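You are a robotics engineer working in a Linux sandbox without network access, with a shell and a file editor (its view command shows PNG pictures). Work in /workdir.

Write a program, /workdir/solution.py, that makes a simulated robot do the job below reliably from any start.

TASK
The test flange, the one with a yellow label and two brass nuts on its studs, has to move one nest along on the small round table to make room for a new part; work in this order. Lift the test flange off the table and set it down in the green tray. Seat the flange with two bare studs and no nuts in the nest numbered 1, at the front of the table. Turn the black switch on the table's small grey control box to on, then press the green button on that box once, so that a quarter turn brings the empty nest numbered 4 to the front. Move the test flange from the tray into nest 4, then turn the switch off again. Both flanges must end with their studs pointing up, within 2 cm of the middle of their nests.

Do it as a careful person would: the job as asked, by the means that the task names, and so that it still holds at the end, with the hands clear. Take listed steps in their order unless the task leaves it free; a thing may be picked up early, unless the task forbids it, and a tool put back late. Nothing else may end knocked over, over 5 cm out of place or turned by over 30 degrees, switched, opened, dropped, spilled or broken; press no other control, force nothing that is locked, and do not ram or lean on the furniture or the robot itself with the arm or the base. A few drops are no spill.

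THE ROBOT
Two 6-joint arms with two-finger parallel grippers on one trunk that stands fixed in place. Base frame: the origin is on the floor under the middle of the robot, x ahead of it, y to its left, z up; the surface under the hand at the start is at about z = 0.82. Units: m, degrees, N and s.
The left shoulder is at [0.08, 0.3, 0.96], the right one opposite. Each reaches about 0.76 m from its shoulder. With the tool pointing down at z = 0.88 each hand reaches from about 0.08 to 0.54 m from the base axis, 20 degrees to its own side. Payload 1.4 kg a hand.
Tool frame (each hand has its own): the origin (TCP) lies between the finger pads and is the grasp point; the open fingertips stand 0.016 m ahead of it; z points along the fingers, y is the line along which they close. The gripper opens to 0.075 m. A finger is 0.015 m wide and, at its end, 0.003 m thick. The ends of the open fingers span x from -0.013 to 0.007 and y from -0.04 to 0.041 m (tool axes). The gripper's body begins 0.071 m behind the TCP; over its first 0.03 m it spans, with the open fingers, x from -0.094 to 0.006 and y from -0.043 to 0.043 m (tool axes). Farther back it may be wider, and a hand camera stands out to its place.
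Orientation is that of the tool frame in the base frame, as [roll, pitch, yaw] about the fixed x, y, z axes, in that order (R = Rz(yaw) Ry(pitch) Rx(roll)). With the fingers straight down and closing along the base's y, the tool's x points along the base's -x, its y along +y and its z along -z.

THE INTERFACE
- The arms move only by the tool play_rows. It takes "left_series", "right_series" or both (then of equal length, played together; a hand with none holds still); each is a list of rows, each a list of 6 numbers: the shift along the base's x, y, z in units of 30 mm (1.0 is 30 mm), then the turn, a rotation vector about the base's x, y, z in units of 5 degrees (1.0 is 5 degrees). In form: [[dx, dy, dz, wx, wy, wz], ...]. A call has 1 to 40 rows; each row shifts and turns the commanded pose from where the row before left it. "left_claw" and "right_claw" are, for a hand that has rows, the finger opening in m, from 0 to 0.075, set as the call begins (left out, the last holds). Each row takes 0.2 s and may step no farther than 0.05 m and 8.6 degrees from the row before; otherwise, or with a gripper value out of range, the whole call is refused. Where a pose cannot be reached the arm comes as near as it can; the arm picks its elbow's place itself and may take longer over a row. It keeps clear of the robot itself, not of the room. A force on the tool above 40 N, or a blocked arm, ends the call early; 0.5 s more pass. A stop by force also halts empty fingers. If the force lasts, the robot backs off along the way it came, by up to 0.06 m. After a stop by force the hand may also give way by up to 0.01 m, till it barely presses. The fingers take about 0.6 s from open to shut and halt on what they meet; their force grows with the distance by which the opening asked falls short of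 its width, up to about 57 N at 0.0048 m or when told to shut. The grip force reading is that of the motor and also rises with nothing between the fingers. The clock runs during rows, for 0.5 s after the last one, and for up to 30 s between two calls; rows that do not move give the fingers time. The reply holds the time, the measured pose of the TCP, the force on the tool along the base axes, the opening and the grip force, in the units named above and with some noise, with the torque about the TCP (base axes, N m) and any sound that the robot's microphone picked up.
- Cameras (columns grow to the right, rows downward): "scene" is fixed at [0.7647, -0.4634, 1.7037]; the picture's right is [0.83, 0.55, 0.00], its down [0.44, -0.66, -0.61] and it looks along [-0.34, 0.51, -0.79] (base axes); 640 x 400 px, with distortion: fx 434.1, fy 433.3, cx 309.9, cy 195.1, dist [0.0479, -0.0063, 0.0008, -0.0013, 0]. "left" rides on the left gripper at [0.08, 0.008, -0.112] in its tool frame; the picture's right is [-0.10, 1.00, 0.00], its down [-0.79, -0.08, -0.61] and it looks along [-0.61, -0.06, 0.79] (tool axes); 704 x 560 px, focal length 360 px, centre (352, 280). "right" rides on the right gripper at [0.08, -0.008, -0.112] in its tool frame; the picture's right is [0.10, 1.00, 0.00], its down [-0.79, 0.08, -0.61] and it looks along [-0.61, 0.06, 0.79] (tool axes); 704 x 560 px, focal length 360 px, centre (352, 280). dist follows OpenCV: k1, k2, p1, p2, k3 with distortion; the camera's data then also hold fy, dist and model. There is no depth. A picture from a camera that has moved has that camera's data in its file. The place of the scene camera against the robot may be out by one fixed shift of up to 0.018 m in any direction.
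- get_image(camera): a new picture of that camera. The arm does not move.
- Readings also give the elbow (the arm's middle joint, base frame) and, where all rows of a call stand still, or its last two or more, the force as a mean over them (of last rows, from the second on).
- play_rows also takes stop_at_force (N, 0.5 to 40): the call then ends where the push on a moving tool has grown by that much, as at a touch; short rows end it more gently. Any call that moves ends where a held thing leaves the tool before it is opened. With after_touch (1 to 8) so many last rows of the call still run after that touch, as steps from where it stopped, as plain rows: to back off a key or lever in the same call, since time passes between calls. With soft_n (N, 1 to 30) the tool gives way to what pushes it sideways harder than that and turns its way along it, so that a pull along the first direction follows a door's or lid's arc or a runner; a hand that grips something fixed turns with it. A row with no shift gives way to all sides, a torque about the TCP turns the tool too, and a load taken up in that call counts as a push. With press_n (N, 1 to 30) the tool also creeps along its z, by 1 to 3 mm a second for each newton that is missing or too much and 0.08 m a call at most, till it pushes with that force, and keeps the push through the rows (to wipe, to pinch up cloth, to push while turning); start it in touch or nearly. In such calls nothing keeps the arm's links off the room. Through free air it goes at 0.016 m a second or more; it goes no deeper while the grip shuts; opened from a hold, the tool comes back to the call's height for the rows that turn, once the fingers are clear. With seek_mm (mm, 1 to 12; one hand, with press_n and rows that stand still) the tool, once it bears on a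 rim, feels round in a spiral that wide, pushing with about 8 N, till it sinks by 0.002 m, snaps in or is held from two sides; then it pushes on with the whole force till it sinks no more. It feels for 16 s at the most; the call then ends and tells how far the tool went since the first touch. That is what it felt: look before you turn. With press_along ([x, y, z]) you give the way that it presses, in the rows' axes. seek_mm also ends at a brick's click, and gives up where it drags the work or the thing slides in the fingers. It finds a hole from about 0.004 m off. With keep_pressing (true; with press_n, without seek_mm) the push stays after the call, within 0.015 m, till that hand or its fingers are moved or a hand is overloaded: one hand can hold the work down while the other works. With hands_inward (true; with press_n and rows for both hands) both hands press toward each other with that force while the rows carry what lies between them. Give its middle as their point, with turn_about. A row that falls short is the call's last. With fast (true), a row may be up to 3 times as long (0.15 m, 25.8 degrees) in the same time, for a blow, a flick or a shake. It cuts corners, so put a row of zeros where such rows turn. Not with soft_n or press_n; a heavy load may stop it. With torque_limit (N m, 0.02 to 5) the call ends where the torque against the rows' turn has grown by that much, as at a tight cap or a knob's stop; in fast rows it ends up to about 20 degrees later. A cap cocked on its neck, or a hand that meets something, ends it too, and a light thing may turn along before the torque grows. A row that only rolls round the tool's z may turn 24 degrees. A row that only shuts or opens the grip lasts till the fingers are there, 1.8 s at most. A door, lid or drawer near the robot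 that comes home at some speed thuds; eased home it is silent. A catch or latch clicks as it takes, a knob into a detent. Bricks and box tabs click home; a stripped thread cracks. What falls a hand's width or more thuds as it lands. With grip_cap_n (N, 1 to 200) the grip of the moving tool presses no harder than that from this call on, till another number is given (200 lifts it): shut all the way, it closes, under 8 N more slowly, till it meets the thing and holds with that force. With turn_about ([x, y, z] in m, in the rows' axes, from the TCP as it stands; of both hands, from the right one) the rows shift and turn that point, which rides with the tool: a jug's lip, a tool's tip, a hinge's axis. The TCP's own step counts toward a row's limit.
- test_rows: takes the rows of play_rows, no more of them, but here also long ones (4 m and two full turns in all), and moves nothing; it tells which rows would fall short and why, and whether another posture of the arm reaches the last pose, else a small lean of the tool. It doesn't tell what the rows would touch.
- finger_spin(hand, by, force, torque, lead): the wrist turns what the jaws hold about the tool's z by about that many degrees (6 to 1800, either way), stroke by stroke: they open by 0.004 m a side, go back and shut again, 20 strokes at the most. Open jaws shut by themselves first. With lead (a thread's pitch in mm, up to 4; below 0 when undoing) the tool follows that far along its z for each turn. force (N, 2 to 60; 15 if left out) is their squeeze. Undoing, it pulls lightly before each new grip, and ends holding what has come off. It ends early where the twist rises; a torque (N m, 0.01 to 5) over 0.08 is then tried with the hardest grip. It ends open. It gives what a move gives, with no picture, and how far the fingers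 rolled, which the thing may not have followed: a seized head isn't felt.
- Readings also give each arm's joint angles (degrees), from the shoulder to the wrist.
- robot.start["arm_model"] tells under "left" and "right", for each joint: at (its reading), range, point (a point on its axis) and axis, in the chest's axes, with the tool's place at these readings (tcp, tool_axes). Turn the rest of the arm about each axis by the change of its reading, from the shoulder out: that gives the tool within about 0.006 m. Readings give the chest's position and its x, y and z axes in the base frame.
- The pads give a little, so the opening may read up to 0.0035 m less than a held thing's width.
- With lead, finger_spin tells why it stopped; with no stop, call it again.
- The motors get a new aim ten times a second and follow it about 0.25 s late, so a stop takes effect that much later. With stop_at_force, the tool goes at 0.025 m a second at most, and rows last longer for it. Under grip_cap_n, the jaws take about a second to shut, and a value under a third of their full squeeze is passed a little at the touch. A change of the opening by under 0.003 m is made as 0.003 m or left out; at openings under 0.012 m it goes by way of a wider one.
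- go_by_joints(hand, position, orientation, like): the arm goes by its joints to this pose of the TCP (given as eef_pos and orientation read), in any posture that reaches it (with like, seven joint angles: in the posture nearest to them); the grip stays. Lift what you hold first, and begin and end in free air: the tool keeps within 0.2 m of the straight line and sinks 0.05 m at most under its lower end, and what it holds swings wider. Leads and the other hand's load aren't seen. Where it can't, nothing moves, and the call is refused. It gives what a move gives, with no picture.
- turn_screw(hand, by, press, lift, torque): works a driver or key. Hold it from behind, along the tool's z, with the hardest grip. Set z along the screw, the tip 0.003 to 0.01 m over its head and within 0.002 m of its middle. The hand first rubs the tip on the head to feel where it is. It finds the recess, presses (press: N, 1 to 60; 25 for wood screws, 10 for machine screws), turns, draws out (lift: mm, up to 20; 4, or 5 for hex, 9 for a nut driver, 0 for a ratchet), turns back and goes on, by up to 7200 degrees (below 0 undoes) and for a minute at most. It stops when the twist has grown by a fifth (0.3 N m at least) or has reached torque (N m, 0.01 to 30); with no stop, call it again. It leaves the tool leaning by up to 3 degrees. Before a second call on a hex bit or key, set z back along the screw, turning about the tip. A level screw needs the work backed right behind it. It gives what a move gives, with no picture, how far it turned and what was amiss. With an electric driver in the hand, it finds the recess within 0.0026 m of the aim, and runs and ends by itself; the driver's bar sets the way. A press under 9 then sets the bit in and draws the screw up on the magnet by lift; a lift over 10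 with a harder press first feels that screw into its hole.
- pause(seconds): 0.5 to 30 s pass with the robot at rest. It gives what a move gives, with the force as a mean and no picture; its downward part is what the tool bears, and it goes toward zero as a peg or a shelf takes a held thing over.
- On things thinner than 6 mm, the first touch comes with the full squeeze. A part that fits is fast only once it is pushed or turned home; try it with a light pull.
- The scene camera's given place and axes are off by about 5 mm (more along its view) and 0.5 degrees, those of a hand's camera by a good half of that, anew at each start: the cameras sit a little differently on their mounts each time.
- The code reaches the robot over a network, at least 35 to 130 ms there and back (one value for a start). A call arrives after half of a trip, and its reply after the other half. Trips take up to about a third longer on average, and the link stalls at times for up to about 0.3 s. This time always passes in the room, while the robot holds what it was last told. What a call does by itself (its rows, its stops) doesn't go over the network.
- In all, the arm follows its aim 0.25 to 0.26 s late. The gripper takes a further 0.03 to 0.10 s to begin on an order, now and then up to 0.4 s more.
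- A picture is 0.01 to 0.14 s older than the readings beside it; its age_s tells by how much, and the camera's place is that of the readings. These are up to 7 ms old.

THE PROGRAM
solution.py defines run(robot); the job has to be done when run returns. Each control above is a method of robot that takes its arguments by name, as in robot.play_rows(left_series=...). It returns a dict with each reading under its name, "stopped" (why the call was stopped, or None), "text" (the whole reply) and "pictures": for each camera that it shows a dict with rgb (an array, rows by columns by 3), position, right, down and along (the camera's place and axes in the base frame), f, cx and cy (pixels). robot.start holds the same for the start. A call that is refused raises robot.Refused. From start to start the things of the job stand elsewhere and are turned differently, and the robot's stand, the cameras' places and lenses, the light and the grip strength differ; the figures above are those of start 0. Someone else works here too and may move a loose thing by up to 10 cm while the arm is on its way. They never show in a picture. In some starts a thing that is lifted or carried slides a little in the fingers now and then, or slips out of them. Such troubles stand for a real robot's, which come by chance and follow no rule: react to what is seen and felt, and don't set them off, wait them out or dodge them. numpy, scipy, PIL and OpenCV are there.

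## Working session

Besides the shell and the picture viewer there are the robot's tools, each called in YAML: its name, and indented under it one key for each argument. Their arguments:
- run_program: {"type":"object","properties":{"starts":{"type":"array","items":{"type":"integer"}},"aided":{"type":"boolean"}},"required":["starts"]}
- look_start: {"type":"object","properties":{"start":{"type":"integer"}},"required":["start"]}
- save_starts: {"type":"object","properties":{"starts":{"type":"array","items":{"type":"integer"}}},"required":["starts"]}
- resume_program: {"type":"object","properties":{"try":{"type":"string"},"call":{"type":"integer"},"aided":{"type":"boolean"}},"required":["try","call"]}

Start 0 reads:
time_s: 0.0
left_eef_pos: [0.3959, 0.2974, 0.8872]
left_orientation: [-179.5, -0.2, 179.6]
left_ft_force: [0.2, -0.2, 0.4]
left_wrist_torque: [-0.01, -0.01, 0.01]
left_opening: 0.0751
left_finger_force: 0.1
left_joint angles: [0.2, 26.6, 0.0, 93.0, 60.6, 89.5, -0.2]
left_elbow: [0.1979, 0.2989, 1.1959]
right_eef_pos: [0.3984, -0.3008, 0.8842]
right_orientation: [179.6, 0.3, -180.0]
right_ft_force: [0.4, 0.3, 0.0]
right_wrist_torque: [0.01, 0.03, 0.01]
right_opening: 0.0751
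right_finger_force: 0.1
right_joint angles: [-0.3, 26.8, 0.0, 93.2, 59.7, 89.6, -0.3]
right_elbow: [0.199, -0.301, 1.196]
chest position: [0.0, -0.0, 0.9601]
chest axes: [[1.0, 0.0, 0.0], [0.0, 1.0, 0.0], [0.0, 0.0, 1.0]]
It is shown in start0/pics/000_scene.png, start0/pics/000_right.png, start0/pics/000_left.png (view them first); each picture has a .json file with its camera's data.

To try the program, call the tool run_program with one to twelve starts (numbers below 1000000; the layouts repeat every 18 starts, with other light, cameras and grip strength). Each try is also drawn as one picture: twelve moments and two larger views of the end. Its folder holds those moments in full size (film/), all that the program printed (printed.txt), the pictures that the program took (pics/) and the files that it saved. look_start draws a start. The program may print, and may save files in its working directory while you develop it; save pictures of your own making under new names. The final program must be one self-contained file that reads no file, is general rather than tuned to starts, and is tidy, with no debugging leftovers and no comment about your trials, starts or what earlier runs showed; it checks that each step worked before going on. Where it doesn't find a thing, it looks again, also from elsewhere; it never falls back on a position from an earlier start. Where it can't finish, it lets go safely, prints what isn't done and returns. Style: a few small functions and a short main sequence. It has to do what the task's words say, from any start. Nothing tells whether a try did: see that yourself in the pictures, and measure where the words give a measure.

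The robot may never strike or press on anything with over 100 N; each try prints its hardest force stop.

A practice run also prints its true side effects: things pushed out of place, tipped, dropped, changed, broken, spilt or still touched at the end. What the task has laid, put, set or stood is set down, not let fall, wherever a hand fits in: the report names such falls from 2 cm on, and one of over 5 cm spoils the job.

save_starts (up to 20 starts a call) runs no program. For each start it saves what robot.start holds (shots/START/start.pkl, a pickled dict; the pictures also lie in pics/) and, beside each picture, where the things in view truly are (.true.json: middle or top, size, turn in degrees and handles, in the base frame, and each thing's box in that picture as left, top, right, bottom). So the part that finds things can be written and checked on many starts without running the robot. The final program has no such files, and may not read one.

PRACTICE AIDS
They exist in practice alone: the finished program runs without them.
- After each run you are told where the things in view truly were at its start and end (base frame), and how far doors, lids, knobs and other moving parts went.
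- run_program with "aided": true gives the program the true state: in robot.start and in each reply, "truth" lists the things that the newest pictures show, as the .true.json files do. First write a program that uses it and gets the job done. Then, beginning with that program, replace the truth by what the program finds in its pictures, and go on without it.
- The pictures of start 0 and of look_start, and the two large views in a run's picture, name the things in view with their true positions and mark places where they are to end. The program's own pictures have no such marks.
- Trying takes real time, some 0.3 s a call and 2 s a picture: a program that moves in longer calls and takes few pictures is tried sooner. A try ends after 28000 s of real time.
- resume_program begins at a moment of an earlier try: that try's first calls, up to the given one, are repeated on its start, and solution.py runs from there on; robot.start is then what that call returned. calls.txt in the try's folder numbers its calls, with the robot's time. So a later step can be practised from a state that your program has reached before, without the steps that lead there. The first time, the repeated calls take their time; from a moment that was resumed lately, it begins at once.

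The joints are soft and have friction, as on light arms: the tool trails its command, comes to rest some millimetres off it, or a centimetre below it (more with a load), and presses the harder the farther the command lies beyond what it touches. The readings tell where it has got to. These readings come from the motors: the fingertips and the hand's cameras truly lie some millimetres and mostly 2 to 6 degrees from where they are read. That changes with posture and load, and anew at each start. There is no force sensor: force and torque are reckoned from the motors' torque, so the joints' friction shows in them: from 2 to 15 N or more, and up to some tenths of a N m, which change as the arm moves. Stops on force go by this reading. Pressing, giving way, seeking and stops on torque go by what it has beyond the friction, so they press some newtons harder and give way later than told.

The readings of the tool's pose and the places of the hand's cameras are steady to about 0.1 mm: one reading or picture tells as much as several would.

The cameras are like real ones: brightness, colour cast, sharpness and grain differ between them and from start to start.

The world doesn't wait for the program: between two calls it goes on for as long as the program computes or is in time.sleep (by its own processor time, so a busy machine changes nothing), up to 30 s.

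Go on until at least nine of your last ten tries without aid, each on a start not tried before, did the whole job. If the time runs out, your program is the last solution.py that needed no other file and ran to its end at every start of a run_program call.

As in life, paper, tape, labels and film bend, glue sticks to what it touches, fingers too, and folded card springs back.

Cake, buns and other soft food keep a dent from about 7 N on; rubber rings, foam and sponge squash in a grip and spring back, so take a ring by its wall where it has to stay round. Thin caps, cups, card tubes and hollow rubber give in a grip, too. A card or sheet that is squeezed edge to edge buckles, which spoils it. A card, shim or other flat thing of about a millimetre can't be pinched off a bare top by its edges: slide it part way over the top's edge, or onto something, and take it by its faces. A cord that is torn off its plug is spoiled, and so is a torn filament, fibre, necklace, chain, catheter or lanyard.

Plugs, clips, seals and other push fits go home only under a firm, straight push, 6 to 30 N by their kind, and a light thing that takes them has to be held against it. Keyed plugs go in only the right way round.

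```bash
cd /workdir; ls -laR . | head -50; cat start0/pics/*.json; nproc; free -g; python3 -c "import cv2, numpy, scipy; print(cv2.__version__, numpy.__version__, scipy.__version__)"; python3 --version; pip list 2>/dev/null
```

```text
.:
total 16
drwxr-xr-x  4 agent agent 4096 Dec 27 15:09 .
drwxr-xr-x 22 root  root  4096 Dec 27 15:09 ..
drwxr-xr-x  2 agent agent 4096 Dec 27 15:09 pics
drwxr-xr-x  3 agent agent 4096 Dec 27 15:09 start0

./pics:
total 8
drwxr-xr-x 2 agent agent 4096 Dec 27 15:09 .
drwxr-xr-x 4 agent agent 4096 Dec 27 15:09 ..

./start0:
total 12
drwxr-xr-x 3 agent agent 4096 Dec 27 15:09 .
drwxr-xr-x 4 agent agent 4096 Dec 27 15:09 ..
drwxr-xr-x 2 agent agent 4096 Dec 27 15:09 pics

./start0/pics:
total 1396
drwxr-xr-x 2 agent agent   4096 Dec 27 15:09 .
drwxr-xr-x 3 agent agent   4096 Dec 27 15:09 ..
-rw-r--r-- 1 agent agent    199 Jan  1  1970 000_left.json
-rw-r--r-- 1 agent agent 477595 Jan  1  1970 000_left.png
-rw-r--r-- 1 agent agent    197 Jan  1  1970 000_right.json
-rw-r--r-- 1 agent agent 549118 Jan  1  1970 000_right.png
-rw-r--r-- 1 agent agent    277 Jan  1  1970 000_scene.json
-rw-r--r-- 1 agent agent 373635 Jan  1  1970 000_scene.png
{"position": [0.3175, 0.307, 0.9993], "right": [0.1069, 0.9942, -0.0083], "down": [0.7887, -0.0798, 0.6095], "along": [0.6054, -0.0718, -0.7927], "f": 359.8, "cx": 352.0, "cy": 280.0, "age_s": 0.027}{"position": [0.3173, -0.3083, 0.9968], "right": [-0.0954, 0.9954, 0.006], "down": [0.784, 0.0714, 0.6167], "along": [0.6134, 0.0636, -0.7872], "f": 359.8, "cx": 352.0, "cy": 280.0, "age_s": 0.021}{"position": [0.7647, -0.4634, 1.7037], "right": [0.8328, 0.5536, 0.0], "down": [0.4396, -0.6613, -0.6077], "along": [-0.3364, 0.5061, -0.7941], "f": 434.1, "cx": 309.9, "cy": 195.1, "fy": 433.3, "dist": [0.0479, -0.0063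, 0.0008, -0.0013, 0], "model": "radial", "age_s": 0.109}2
               total        used        free      shared  buff/cache   available
Mem:               3           0           3           0           0           3
Swap:              0           0           0
4.12.0 2.3.5 1.16.1
Python 3.13.15
```

View /workdir/start0/pics/000_scene.png

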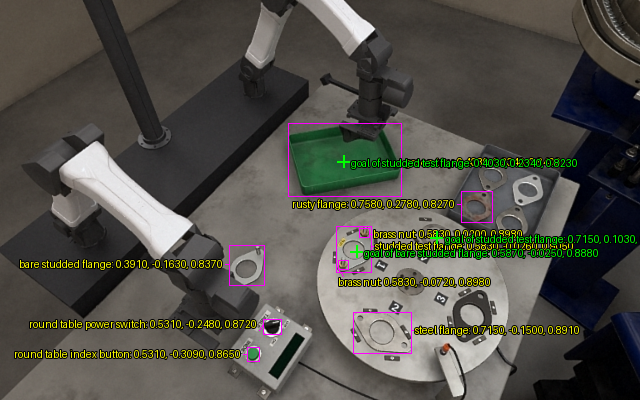

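View /workdir/start0/pics/000_right.png

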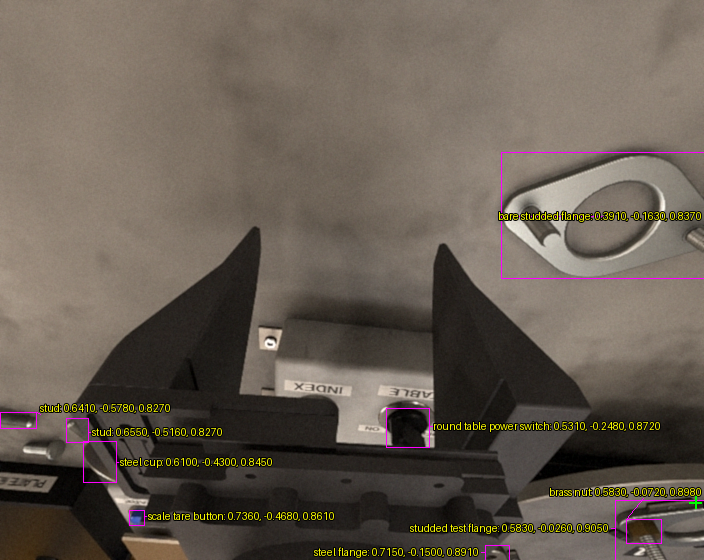

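View /workdir/start0/pics/000_left.png

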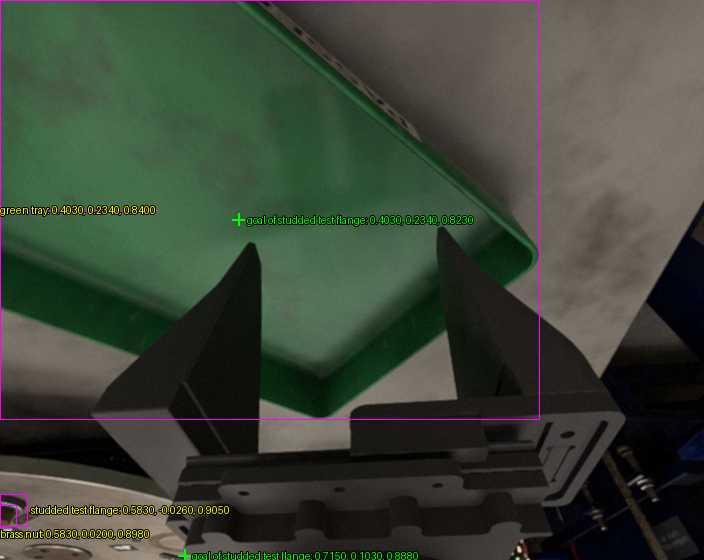

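save_starts:
  starts: [0,1,2,3,4,5,6,7,8,9,10,11,12,13,14,15,16,17]

```text
shots/0: start.pkl, pics/000_scene.true.json, pics/000_right.true.json, pics/000_left.true.json
shots/1: start.pkl, pics/000_scene.true.json, pics/000_right.true.json, pics/000_left.true.json
shots/2: start.pkl, pics/000_scene.true.json, pics/000_right.true.json, pics/000_left.true.json
shots/3: start.pkl, pics/000_scene.true.json, pics/000_right.true.json, pics/000_left.true.json
shots/4: start.pkl, pics/000_scene.true.json, pics/000_right.true.json, pics/000_left.true.json
shots/5: start.pkl, pics/000_scene.true.json, pics/000_right.true.json, pics/000_left.true.json
shots/6: start.pkl, pics/000_scene.true.json, pics/000_right.true.json, pics/000_left.true.json
shots/7: start.pkl, pics/000_scene.true.json, pics/000_right.true.json, pics/000_left.true.json
shots/8: start.pkl, pics/000_scene.true.json, pics/000_right.true.json, pics/000_left.true.json
shots/9: start.pkl, pics/000_scene.true.json, pics/000_right.true.json, pics/000_left.true.json
shots/10: start.pkl, pics/000_scene.true.json, pics/000_right.true.json, pics/000_left.true.json
shots/11: start.pkl, pics/000_scene.true.json, pics/000_right.true.json, pics/000_left.true.json
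shots/12: start.pkl, pics/000_scene.true.json, pics/000_right.true.json, pics/000_left.true.json
shots/13: start.pkl, pics/000_scene.true.json, pics/000_right.true.json, pics/000_left.true.json
shots/14: start.pkl, pics/000_scene.true.json, pics/000_right.true.json, pics/000_left.true.json
shots/15: start.pkl, pics/000_scene.true.json, pics/000_right.true.json, pics/000_left.true.json
shots/16: start.pkl, pics/000_scene.true.json, pics/000_right.true.json, pics/000_left.true.json
shots/17: start.pkl, pics/000_scene.true.json, pics/000_right.true.json, pics/000_left.true.json
```

```bash
cd /workdir; ls -la shots/0 shots/0/pics; python3 -c "
import json,pickle
print(json.dumps(json.load(open('shots/0/pics/000_scene.true.json')),indent=None))
s=pickle.load(open('shots/0/start.pkl','rb'))
for k,v in s.items():
    if k!='pictures': print(k,':',v)
for k,v in s['pictures'].items(): print(k,{a:(b if a!='rgb' else b.shape) for a,b in v.items()})
"
```

```text
shots/0:
total 3080
drwxr-xr-x  3 agent agent    4096 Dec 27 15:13 .
drwxr-xr-x 20 agent agent    4096 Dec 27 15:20 ..
drwxr-xr-x  2 agent agent    4096 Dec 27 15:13 pics
-rw-r--r--  1 agent agent 3138202 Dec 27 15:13 start.pkl

shots/0/pics:
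total 1436
drwxr-xr-x 2 agent agent   4096 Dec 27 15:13 .
drwxr-xr-x 3 agent agent   4096 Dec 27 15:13 ..
-rw-r--r-- 1 agent agent    199 Jan  1  1970 000_left.json
-rw-r--r-- 1 agent agent 500170 Jan  1  1970 000_left.png
-rw-r--r-- 1 agent agent   2359 Jan  1  1970 000_left.true.json
-rw-r--r-- 1 agent agent    197 Jan  1  1970 000_right.json
-rw-r--r-- 1 agent agent 569047 Jan  1  1970 000_right.png
-rw-r--r-- 1 agent agent   2537 Jan  1  1970 000_right.true.json
-rw-r--r-- 1 agent agent    277 Jan  1  1970 000_scene.json
-rw-r--r-- 1 agent agent 363425 Jan  1  1970 000_scene.png
-rw-r--r-- 1 agent agent   2543 Jan  1  1970 000_scene.true.json
{"time_s": 0.0, "things": [{"name": "studded test flange", "centre": [0.583, -0.026, 0.905], "size": [0.118, 0.071, 0.034], "yaw": -90.0, "tilt": 0, "foot_top_z": [0.888, 0.922], "box": [336, 226, 371, 272]}, {"name": "green tray", "top": [0.403, 0.234, 0.823], "size": [0.244, 0.174], "yaw": -134.0}, {"name": "bare studded flange", "centre": [0.391, -0.163, 0.837], "size": [0.118, 0.071, 0.034], "yaw": -90.0, "tilt": 0, "foot_top_z": [0.82, 0.854], "box": [229, 245, 264, 285]}, {"name": "round table nest one", "top": [0.587, -0.025, 0.888], "size": [0.128, 0.08], "yaw": -90.0}, {"name": "round table power switch", "centre": [0.531, -0.248, 0.872], "handles": [[0.531, -0.248, 0.878]], "moves": "turns", "axis": [0.0, 0.0, -1.0], "pivot": [0.531, -0.248, 0.86], "now": 0.0, "shut_open": [0.0, 90.0], "box": [263, 319, 281, 334]}, {"name": "round table index button", "centre": [0.531, -0.309, 0.865], "moves": "slides", "axis": [0.0, 0.0, -1.0], "now": -0.0, "shut_open": [0.0, 0.004], "box": [247, 347, 259, 361]}, {"name": "round table nest four", "top": [0.715, 0.103, 0.888], "size": [0.128, 0.08], "yaw": -180.0}, {"name": "green tray",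 "centre": [0.403, 0.234, 0.84], "size": [0.26, 0.19, 0.04], "yaw": -134.0, "tilt": 0, "foot_top_z": [0.82, 0.86], "box": [288, 123, 401, 196]}, {"name": "steel cup", "centre": [0.61, -0.43, 0.845], "size": [0.092, 0.09, 0.05], "yaw": -90.0, "tilt": 0, "foot_top_z": [0.82, 0.87]}, {"name": "brass nut", "centre": [0.583, -0.072, 0.898], "size": [0.02, 0.017, 0.008], "yaw": -90.0, "tilt": 0, "foot_top_z": [0.894, 0.902], "box": [338, 260, 348, 269]}, {"name": "brass nut", "centre": [0.583, 0.02, 0.898], "size": [0.02, 0.017, 0.008], "yaw": -90.0, "tilt": 0, "foot_top_z": [0.894, 0.902], "box": [359, 228, 369, 237]}, {"name": "stud", "centre": [0.655, -0.516, 0.827], "size": [0.018, 0.017, 0.037], "yaw": 120.0, "tilt": 97, "foot_top_z": [0.812, 0.841]}, {"name": "steel flange", "centre": [0.715, -0.15, 0.891], "size": [0.118, 0.071, 0.006], "yaw": 0.0, "tilt": 0, "foot_top_z": [0.888, 0.894], "box": [353, 312, 411, 353]}, {"name": "rusty flange", "centre": [0.758, 0.278, 0.827], "size": [0.118, 0.071, 0.006], "yaw": -93.0, "tilt": 0, "foot_top_z": [0.824, 0.83], "box": [461, 191, 492, 222]}, {"name": "stud", "centre": [0.641, -0.578, 0.827], "size": [0.018, 0.017, 0.037], "yaw": -25.0, "tilt": 97, "foot_top_z": [0.812, 0.841]}, {"name": "scale tare button", "centre": [0.736, -0.468, 0.861], "moves": "slides", "axis": [0.0, 0.0, -1.0], "now": -0.0, "shut_open": [0.0, 0.004]}]}
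stopped : None
text : time_s: 0.0
left_eef_pos: [0.3959, 0.2974, 0.8872]
left_orientation: [-179.5, -0.2, 179.6]
left_ft_force: [0.2, -0.2, 0.4]
left_wrist_torque: [-0.01, -0.01, 0.01]
left_opening: 0.0751
left_finger_force: 0.1
left_joint angles: [0.2, 26.6, 0.0, 93.0, 60.6, 89.5, -0.2]
left_elbow: [0.1979, 0.2989, 1.1959]
right_eef_pos: [0.3984, -0.3008, 0.8842]
right_orientation: [179.6, 0.3, -180.0]
right_ft_force: [0.4, 0.3, 0.0]
right_wrist_torque: [0.01, 0.03, 0.01]
right_opening: 0.0751
right_finger_force: 0.1
right_joint angles: [-0.3, 26.8, 0.0, 93.2, 59.7, 89.6, -0.3]
right_elbow: [0.199, -0.301, 1.196]
chest position: [0.0, -0.0, 0.9601]
chest axes: [[1.0, 0.0, 0.0], [0.0, 1.0, 0.0], [0.0, 0.0, 1.0]]
time_s : 0.0
left_eef_pos : [0.3959, 0.2974, 0.8872]
left_orientation : [-179.5, -0.2, 179.6]
left_ft_force : [0.2, -0.2, 0.4]
left_wrist_torque : [-0.01, -0.01, 0.01]
left_opening : 0.0751
left_finger_force : 0.1
left_joint angles : [0.2, 26.6, 0.0, 93.0, 60.6, 89.5, -0.2]
left_elbow : [0.1979, 0.2989, 1.1959]
right_eef_pos : [0.3984, -0.3008, 0.8842]
right_orientation : [179.6, 0.3, -180.0]
right_ft_force : [0.4, 0.3, 0.0]
right_wrist_torque : [0.01, 0.03, 0.01]
right_opening : 0.0751
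right_finger_force : 0.1
right_joint angles : [-0.3, 26.8, 0.0, 93.2, 59.7, 89.6, -0.3]
right_elbow : [0.199, -0.301, 1.196]
chest position : [0.0, -0.0, 0.9601]
chest axes : [[1.0, 0.0, 0.0], [0.0, 1.0, 0.0], [0.0, 0.0, 1.0]]
arm_model : {'left': {'at': [0.21, 26.6, 0.0, 92.99, 60.64, 89.53, -0.23], 'range': [[-148.0, 173.0], [-88.0, 118.0], [0.0, 0.0], [2.0, 175.0], [-88.0, 88.0], [2.0, 178.0], [-118.0, 118.0]], 'point': [[0.06, 0.3, -0.0409], [0.08, 0.2999, 0.0], [0.08, 0.2999, 0.0], [0.1982, 0.2995, 0.2361], [0.4409, 0.2986, 0.1672], [0.4801, 0.2985, 0.0931], [0.4405, 0.2983, 0.0579]], 'axis': [[0.0, 0.0, -1.0], [0.0036, 1.0, 0.0], [0.0, 0.0, 0.0], [0.0036, 1.0, 0.0], [0.0036, 1.0, 0.0], [1.0, -0.0036, -0.004], [0.004, 0.0082, 1.0]], 'slides': [False, False, False, False, False, False, False], 'tcp': [0.3959, 0.2976, -0.0729], 'tool_axes': [[-1.0, 0.0076, 0.0039], [0.0076, 0.9999, -0.0082], [-0.004, -0.0082, -1.0]]}, 'right': {'at': [-0.25, 26.81, 0.0, 93.24, 59.68, 89.64, -0.25], 'range': [[-148.0, 173.0], [-88.0, 118.0], [0.0, 0.0], [2.0, 175.0], [-88.0, 88.0], [2.0, 178.0], [-118.0, 118.0]], 'point': [[0.06, -0.3, -0.0409], [0.08, -0.3001, 0.0], [0.08, -0.3001, 0.0], [0.1991, -0.3006, 0.2356], [0.4412, -0.3017, 0.1649], [0.481, -0.3019, 0.0911], [0.4417, -0.3015, 0.0556]], 'axis': [[0.0, 0.0, 1.0], [0.0044, 1.0, 0.0], [0.0, 0.0, 0.0], [0.0044, 1.0, 0.0], [0.0044, 1.0, 0.0], [-1.0, 0.0044, -0.0047], [0.0047, 0.0062, -1.0]], 'slides': [False, False, False, False, False, False, False], 'tcp': [0.3983, -0.3007, -0.0756], 'tool_axes': [[-1.0, 0.0, -0.0047], [0.0, 1.0, 0.0062], [0.0047, 0.0062, -1.0]]}}
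scene {'position': array([ 0.7647, -0.4634,  1.7037]), 'right': array([0.8328, 0.5536, 0.    ]), 'down': array([ 0.4396, -0.6613, -0.6077]), 'along': array([-0.3364,  0.5061, -0.7941]), 'f': 434.1, 'cx': 309.9, 'cy': 195.1, 'fy': 433.3, 'dist': array([ 0.0479, -0.0063,  0.0008, -0.0013,  0.    ]), 'model': 'radial', 'age_s': 0.109, 'rgb': (400, 640, 3)}
right {'position': array([ 0.3173, -0.3083,  0.9968]), 'right': array([-0.0954,  0.9954,  0.006 ]), 'down': array([0.784 , 0.0714, 0.6167]), 'along': array([ 0.6134,  0.0636, -0.7872]), 'f': 359.8, 'cx': 352.0, 'cy': 280.0, 'age_s': 0.021, 'rgb': (560, 704, 3)}
left {'position': array([0.3175, 0.307 , 0.9993]), 'right': array([ 0.1069,  0.9942, -0.0083]), 'down': array([ 0.7887, -0.0798,  0.6095]), 'along': array([ 0.6054, -0.0718, -0.7927]), 'f': 359.8, 'cx': 352.0, 'cy': 280.0, 'age_s': 0.027, 'rgb': (560, 704, 3)}
```

```bash
cd /workdir; mkdir -p v; python3 -c "
import cv2,numpy as np
for g in range(3):
    ims=[cv2.imread(f'shots/{i}/pics/000_scene.png') for i in range(g*6,g*6+6)]
    for i,im in enumerate(ims): cv2.putText(im,str(g*6+i),(5,25),0,1,(0,255,255),2)
    cv2.imwrite(f'v/m{g}.png',np.vstack([np.hstack(ims[j:j+2]) for j in (0,2,4)]))
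"
```

```text
(no output)
```

View /workdir/v/m0.png

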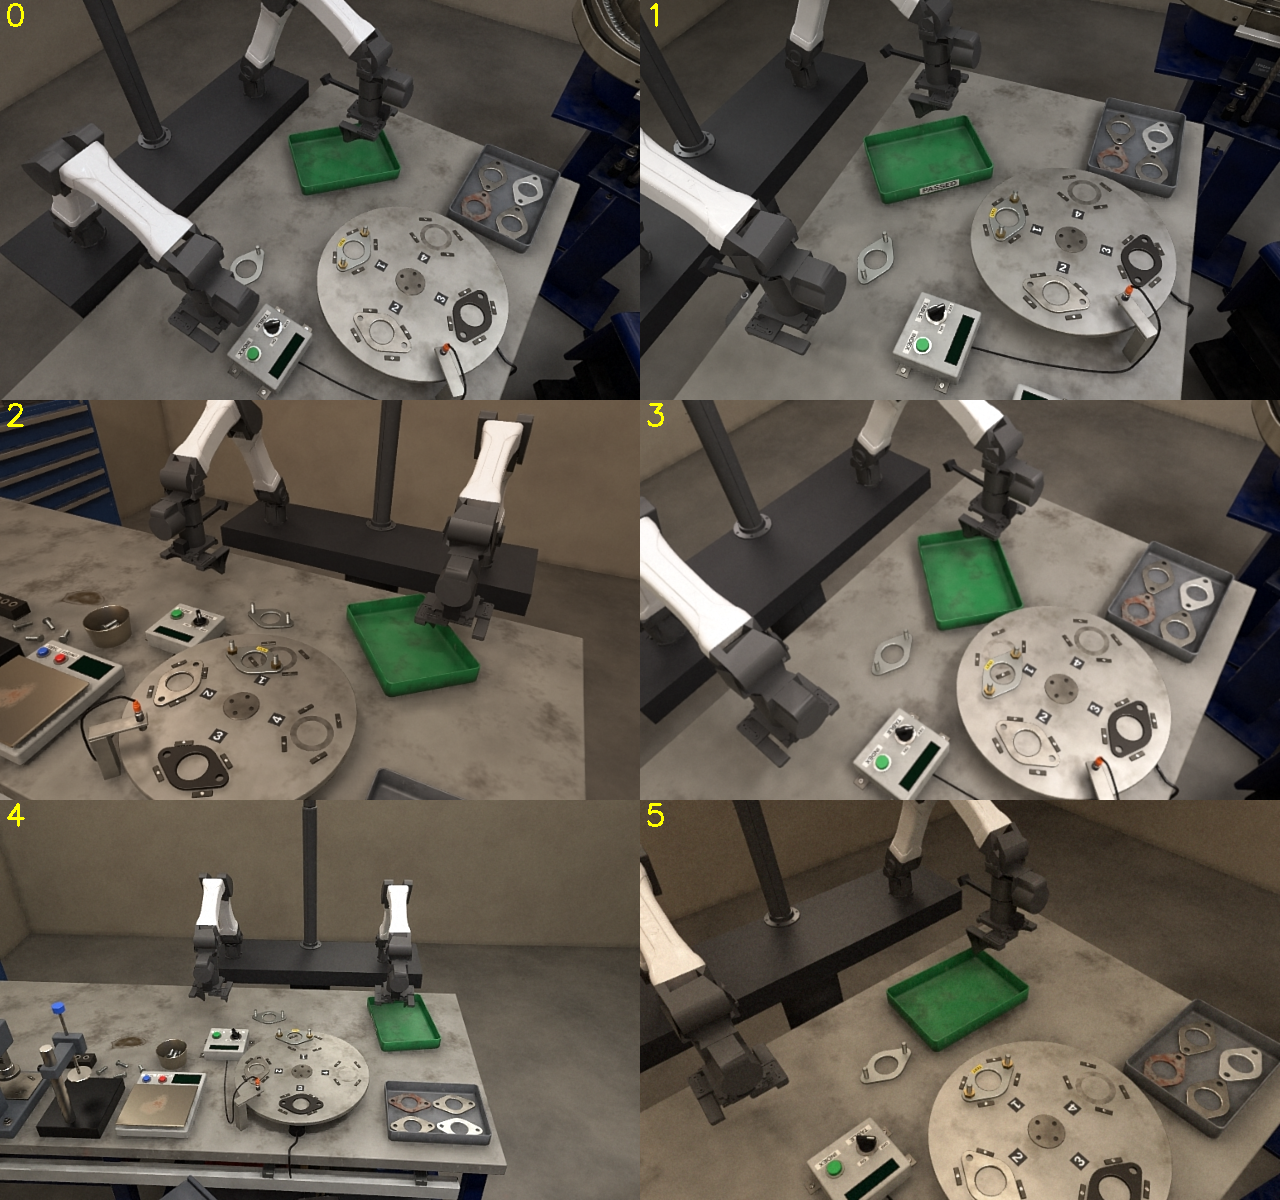

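View /workdir/v/m1.png

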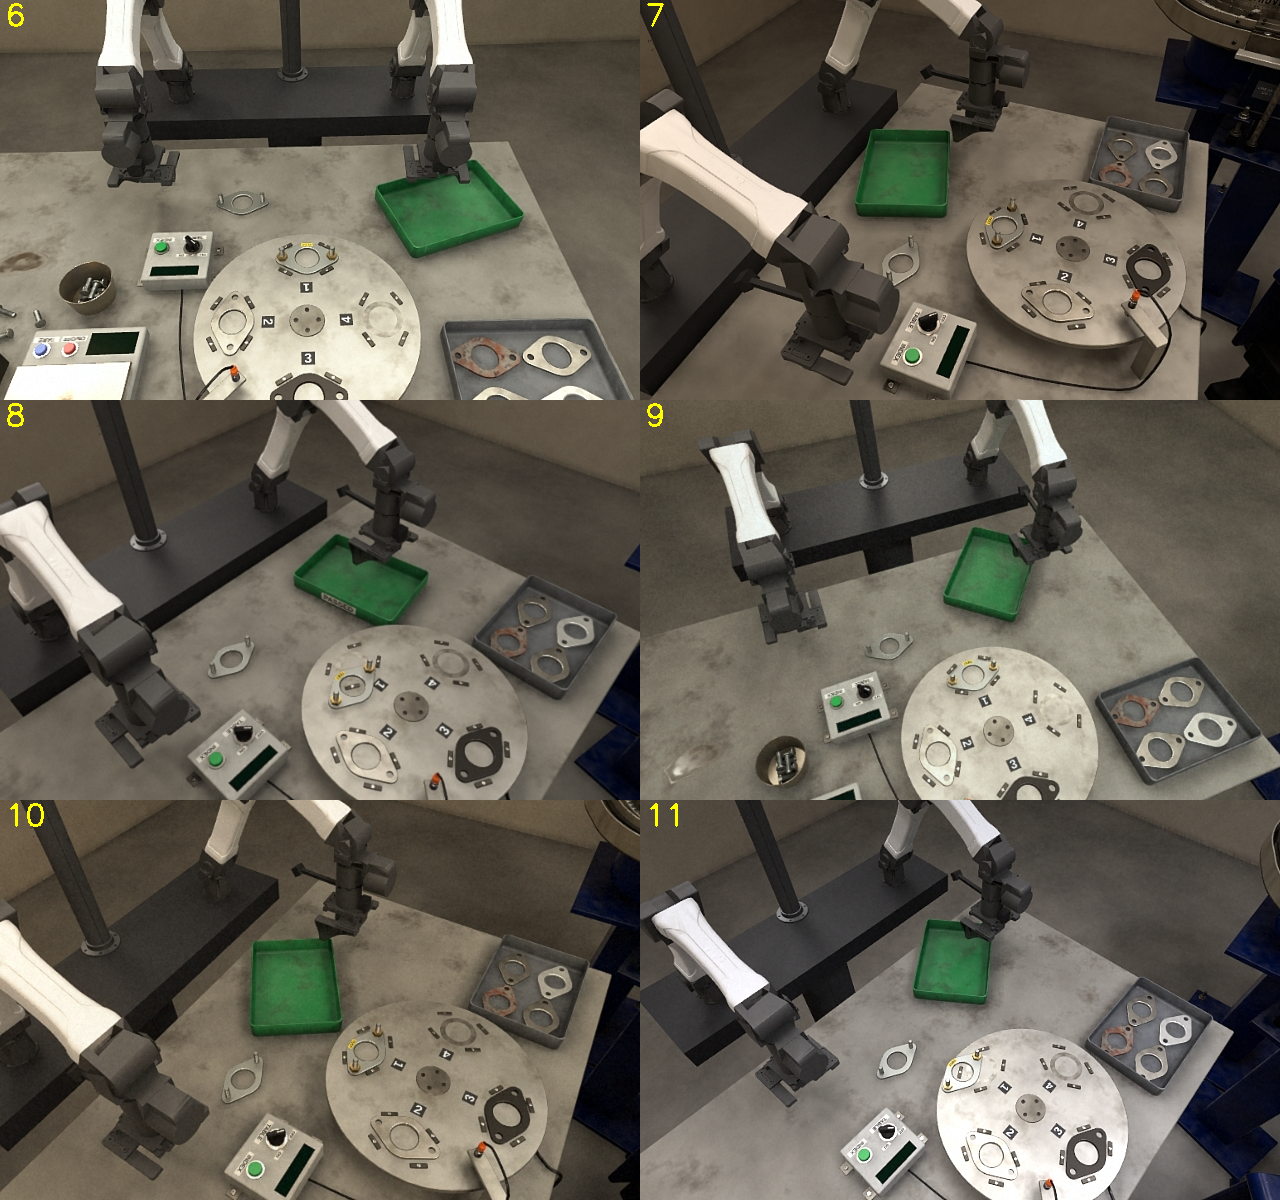

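View /workdir/v/m2.png

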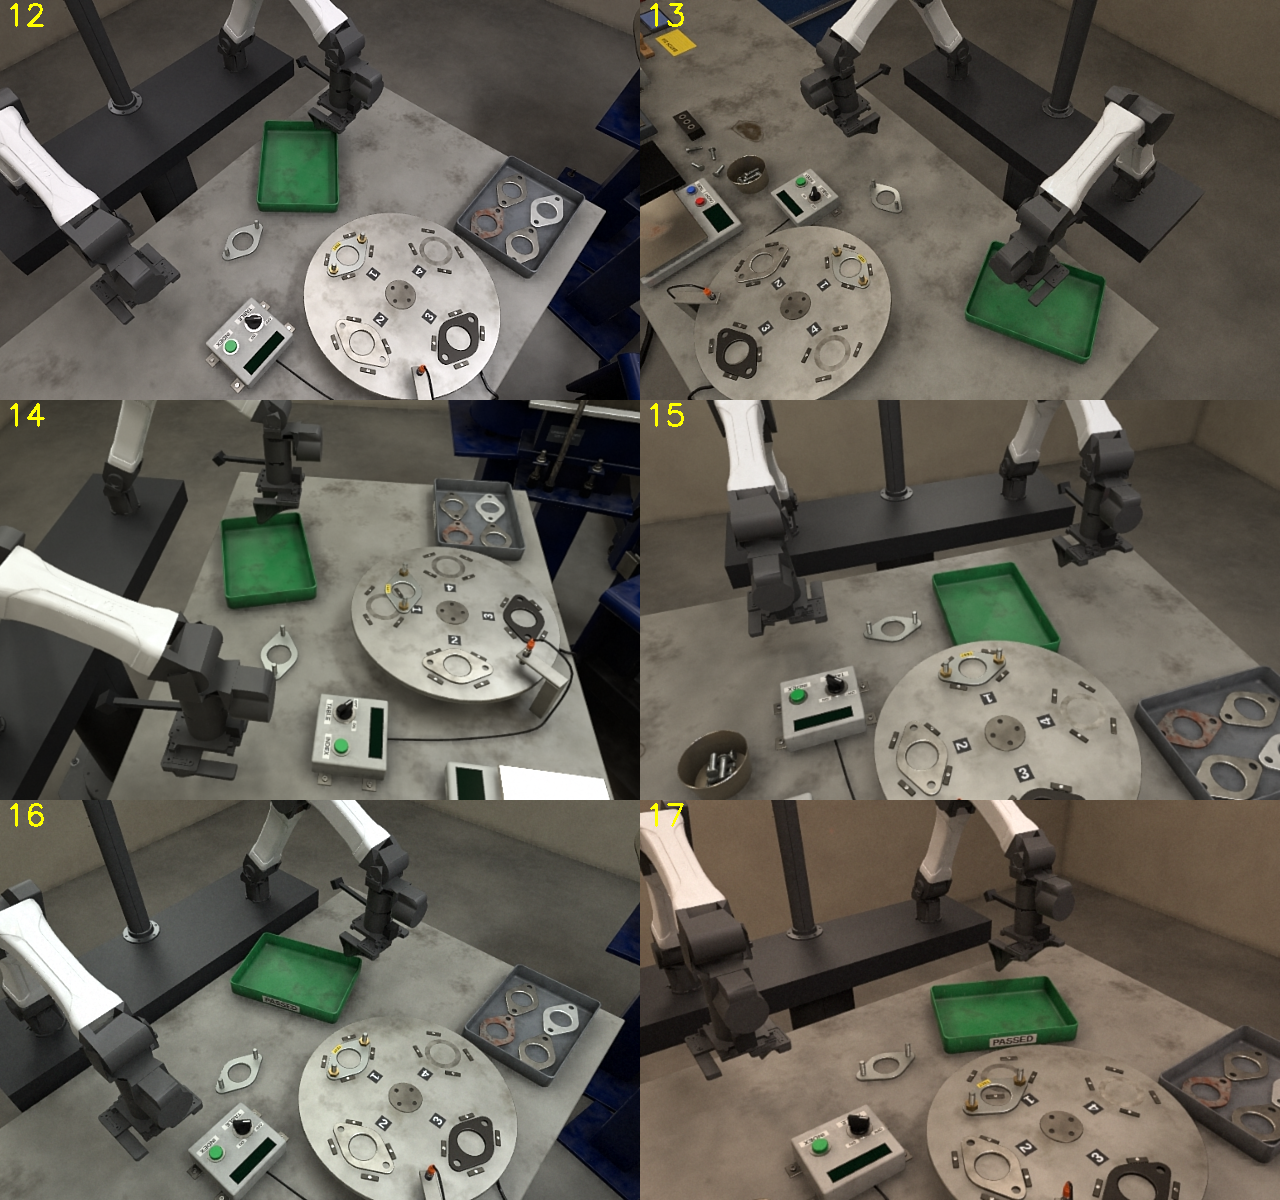

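```bash
cd /workdir; python3 -c "
import json,pickle,numpy as np
for i in range(18):
    T={}
    for c in ('scene','left','right'):
        for t in json.load(open(f'shots/{i}/pics/000_{c}.true.json'))['things']:
            k=t['name']+('_top' if 'top' in t else '')
            T.setdefault(k,t)
    s=pickle.load(open(f'shots/{i}/start.pkl','rb'))
    def f(k):
        t=T.get(k)
        if not t: return k+':-'
        return str(t.get('centre',t.get('top')))+' '+str(t.get('yaw',t.get('now')))+('' if not t.get('tilt') else ' tilt%s'%t['tilt'])
    print(i,'test',f('studded test flange'),'| n1',f('round table nest one_top'),'| n4',f('round table nest four_top'),'| bare',f('bare studded flange'))
    print('    tray',f('green tray'),'| sw',f('round table power switch'),'| btn',f('round table index button'),'| cam',s['pictures']['scene']['position'],round(s['pictures']['scene']['f']), s['left_eef_pos'], s['chest position'])
"
```

```text
0 test [0.583, -0.026, 0.905] -90.0 | n1 [0.587, -0.025, 0.888] -90.0 | n4 [0.715, 0.103, 0.888] -180.0 | bare [0.391, -0.163, 0.837] -90.0
    tray [0.403, 0.234, 0.84] -134.0 | sw [0.531, -0.248, 0.872] 0.0 | btn [0.531, -0.309, 0.865] -0.0 | cam [ 0.7647 -0.4634  1.7037] 434 [0.3959, 0.2974, 0.8872] [0.0, -0.0, 0.9601]
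1 test [0.688, 0.03, 0.905] -90.0 | n1 [0.687, 0.025, 0.888] -90.0 | n4 [0.815, 0.153, 0.888] 180.0 | bare [0.465, -0.113, 0.837] -90.0
    tray [0.456, 0.172, 0.84] 40.0 | sw [0.631, -0.198, 0.872] 0.0 | btn [0.631, -0.259, 0.865] -0.0 | cam [ 0.7882 -0.5546  1.6564] 498 [0.3964, 0.3003, 0.8862] [0.0001, 0.0001, 0.9598]
2 test [0.663, -0.012, 0.905] -90.0 | n1 [0.637, 0.025, 0.888] -90.0 | n4 [0.765, 0.153, 0.888] 180.0 | bare [0.462, -0.095, 0.837] -90.0
    tray [0.426, 0.214, 0.84] -141.0 | sw [0.581, -0.198, 0.872] 0.0 | btn [0.581, -0.259, 0.865] -0.0 | cam [1.1907 0.3613 1.4741] 466 [0.3974, 0.2993, 0.8855] [-0.0, -0.0002, 0.9598]
3 test [0.663, -0.012, 0.905] -90.0 | n1 [0.637, 0.025, 0.888] -90.0 | n4 [0.765, 0.153, 0.888] 180.0 | bare [0.44, -0.068, 0.837] -90.0
    tray [0.452, 0.187, 0.84] 137.0 | sw [0.581, -0.198, 0.872] 0.0 | btn [0.581, -0.259, 0.865] -0.0 | cam [ 0.8478 -0.4413  1.692 ] 485 [0.3983, 0.2991, 0.8851] [-0.0, -0.0, 0.96]
4 test [0.611, -0.009, 0.905] -90.0 | n1 [0.637, 0.025, 0.888] -90.0 | n4 [0.765, 0.153, 0.888] 180.0 | bare [0.421, -0.114, 0.837] -90.0
    tray [0.443, 0.335, 0.84] 9.0 | sw [0.581, -0.198, 0.872] 0.0 | btn [0.581, -0.259, 0.865] -0.0 | cam [1.9061 0.1373 1.915 ] 541 [0.3987, 0.3036, 0.8855] [-0.0002, -0.0001, 0.9602]
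5 test [0.684, 0.023, 0.905] -90.0 | n1 [0.687, 0.025, 0.888] -90.0 | n4 [0.815, 0.153, 0.888] -180.0 | bare [0.493, -0.066, 0.837] -90.0
    tray [0.451, 0.16, 0.84] -94.0 | sw [0.631, -0.198, 0.872] 0.0 | btn [0.631, -0.259, 0.865] -0.0 | cam [ 1.0269 -0.3723  1.6005] 489 [0.3968, 0.2994, 0.8859] [-0.0002, 0.0002, 0.9599]
6 test [0.637, 0.028, 0.905] -90.0 | n1 [0.637, 0.025, 0.888] -90.0 | n4 [0.765, 0.153, 0.888] 180.0 | bare [0.427, -0.115, 0.837] -90.0
    tray [0.468, 0.335, 0.84] -72.0 | sw [0.581, -0.198, 0.872] 0.0 | btn [0.581, -0.259, 0.865] -0.0 | cam [1.1909 0.0375 1.6471] 487 [0.3981, 0.3022, 0.8854] [0.0, 0.0001, 0.9602]
7 test [0.586, 0.03, 0.905] -90.0 | n1 [0.587, 0.025, 0.888] -90.0 | n4 [0.715, 0.153, 0.888] 180.0 | bare [0.419, -0.074, 0.837] -90.0
    tray [0.32, 0.159, 0.84] 110.0 | sw [0.531, -0.198, 0.872] 0.0 | btn [0.531, -0.259, 0.865] -0.0 | cam [ 0.7143 -0.6048  1.5746] 505 [0.3976, 0.3026, 0.8847] [-0.0001, -0.0002, 0.9601]
8 test [0.615, -0.012, 0.905] -90.0 | n1 [0.587, 0.025, 0.888] -90.0 | n4 [0.715, 0.153, 0.888] 180.0 | bare [0.365, -0.09, 0.837] -90.0
    tray [0.419, 0.26, 0.84] 8.0 | sw [0.531, -0.198, 0.872] 0.0 | btn [0.531, -0.259, 0.865] -0.0 | cam [ 0.897  -0.4414  1.6268] 492 [0.3974, 0.303, 0.8853] [0.0001, 0.0, 0.9599]
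9 test [0.688, 0.024, 0.905] -90.0 | n1 [0.687, 0.025, 0.888] -90.0 | n4 [0.815, 0.153, 0.888] 180.0 | bare [0.517, -0.118, 0.837] -90.0
    tray [0.405, 0.199, 0.84] 140.0 | sw [0.631, -0.198, 0.872] 0.0 | btn [0.631, -0.259, 0.865] -0.0 | cam [ 1.0521 -0.1601  1.7288] 439 [0.3977, 0.3016, 0.8854] [-0.0001, -0.0001, 0.96]
10 test [0.637, 0.019, 0.905] -90.0 | n1 [0.637, 0.025, 0.888] -90.0 | n4 [0.765, 0.153, 0.888] -180.0 | bare [0.445, -0.115, 0.837] -90.0
    tray [0.403, 0.136, 0.84] 125.0 | sw [0.581, -0.198, 0.872] 0.0 | btn [0.581, -0.259, 0.865] -0.0 | cam [ 0.8321 -0.4974  1.6367] 490 [0.3982, 0.3032, 0.8859] [0.0001, -0.0, 0.9598]
11 test [0.662, -0.059, 0.905] -90.0 | n1 [0.687, -0.025, 0.888] -90.0 | n4 [0.815, 0.103, 0.888] 180.0 | bare [0.509, -0.115, 0.837] -90.0
    tray [0.408, 0.196, 0.84] -54.0 | sw [0.631, -0.248, 0.872] 0.0 | btn [0.631, -0.309, 0.865] -0.0 | cam [ 0.9123 -0.3911  1.7262] 430 [0.3979, 0.297, 0.8846] [-0.0, 0.0001, 0.9601]
12 test [0.685, 0.022, 0.905] -90.0 | n1 [0.687, 0.025, 0.888] -90.0 | n4 [0.815, 0.153, 0.888] -180.0 | bare [0.468, -0.076, 0.837] -90.0
    tray [0.426, 0.162, 0.84] -50.0 | sw [0.631, -0.198, 0.872] 0.0 | btn [0.631, -0.259, 0.865] -0.0 | cam [ 0.8927 -0.3505  1.7459] 462 [0.397, 0.2996, 0.8851] [-0.0001, 0.0002, 0.96]
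13 test [0.687, 0.032, 0.905] -90.0 | n1 [0.687, 0.025, 0.888] -90.0 | n4 [0.815, 0.153, 0.888] 180.0 | bare [0.494, -0.105, 0.837] -90.0
    tray [0.431, 0.334, 0.84] -64.0 | sw [0.631, -0.198, 0.872] 0.0 | btn [0.631, -0.259, 0.865] -0.0 | cam [0.8456 0.5303 1.7916] 467 [0.3972, 0.3023, 0.8857] [0.0001, 0.0003, 0.9599]
14 test [0.723, 0.068, 0.905] -90.0 | n1 [0.687, 0.025, 0.888] -90.0 | n4 [0.815, 0.153, 0.888] 180.0 | bare [0.497, -0.065, 0.837] -90.0
    tray [0.425, 0.186, 0.84] -74.0 | sw [0.631, -0.198, 0.872] 0.0 | btn [0.631, -0.259, 0.865] -0.0 | cam [ 0.6256 -0.6265  1.6101] 507 [0.3973, 0.3027, 0.8858] [-0.0002, -0.0001, 0.96]
15 test [0.636, -0.028, 0.905] -90.0 | n1 [0.637, -0.025, 0.888] -90.0 | n4 [0.765, 0.103, 0.888] 180.0 | bare [0.433, -0.122, 0.837] -90.0
    tray [0.465, 0.075, 0.84] 176.0 | sw [0.581, -0.248, 0.872] 0.0 | btn [0.581, -0.309, 0.865] -0.0 | cam [ 1.1294 -0.2202  1.4948] 484 [0.3973, 0.2994, 0.8849] [0.0001, -0.0001, 0.96]
16 test [0.59, 0.023, 0.905] -90.0 | n1 [0.587, 0.025, 0.888] -90.0 | n4 [0.715, 0.153, 0.888] 180.0 | bare [0.421, -0.11, 0.837] -90.0
    tray [0.334, 0.158, 0.84] 19.0 | sw [0.531, -0.198, 0.872] 0.0 | btn [0.531, -0.259, 0.865] -0.0 | cam [ 0.8658 -0.4208  1.6414] 478 [0.3988, 0.2986, 0.8852] [0.0001, -0.0001, 0.9599]
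17 test [0.716, -0.012, 0.905] -90.0 | n1 [0.687, 0.025, 0.888] -90.0 | n4 [0.815, 0.153, 0.888] 180.0 | bare [0.487, -0.074, 0.837] -90.0
    tray [0.491, 0.188, 0.84] 65.0 | sw [0.631, -0.198, 0.872] 0.0 | btn [0.631, -0.259, 0.865] -0.0 | cam [ 1.1679 -0.4203  1.4567] 541 [0.3965, 0.297, 0.8848] [-0.0001, 0.0002, 0.96]
```

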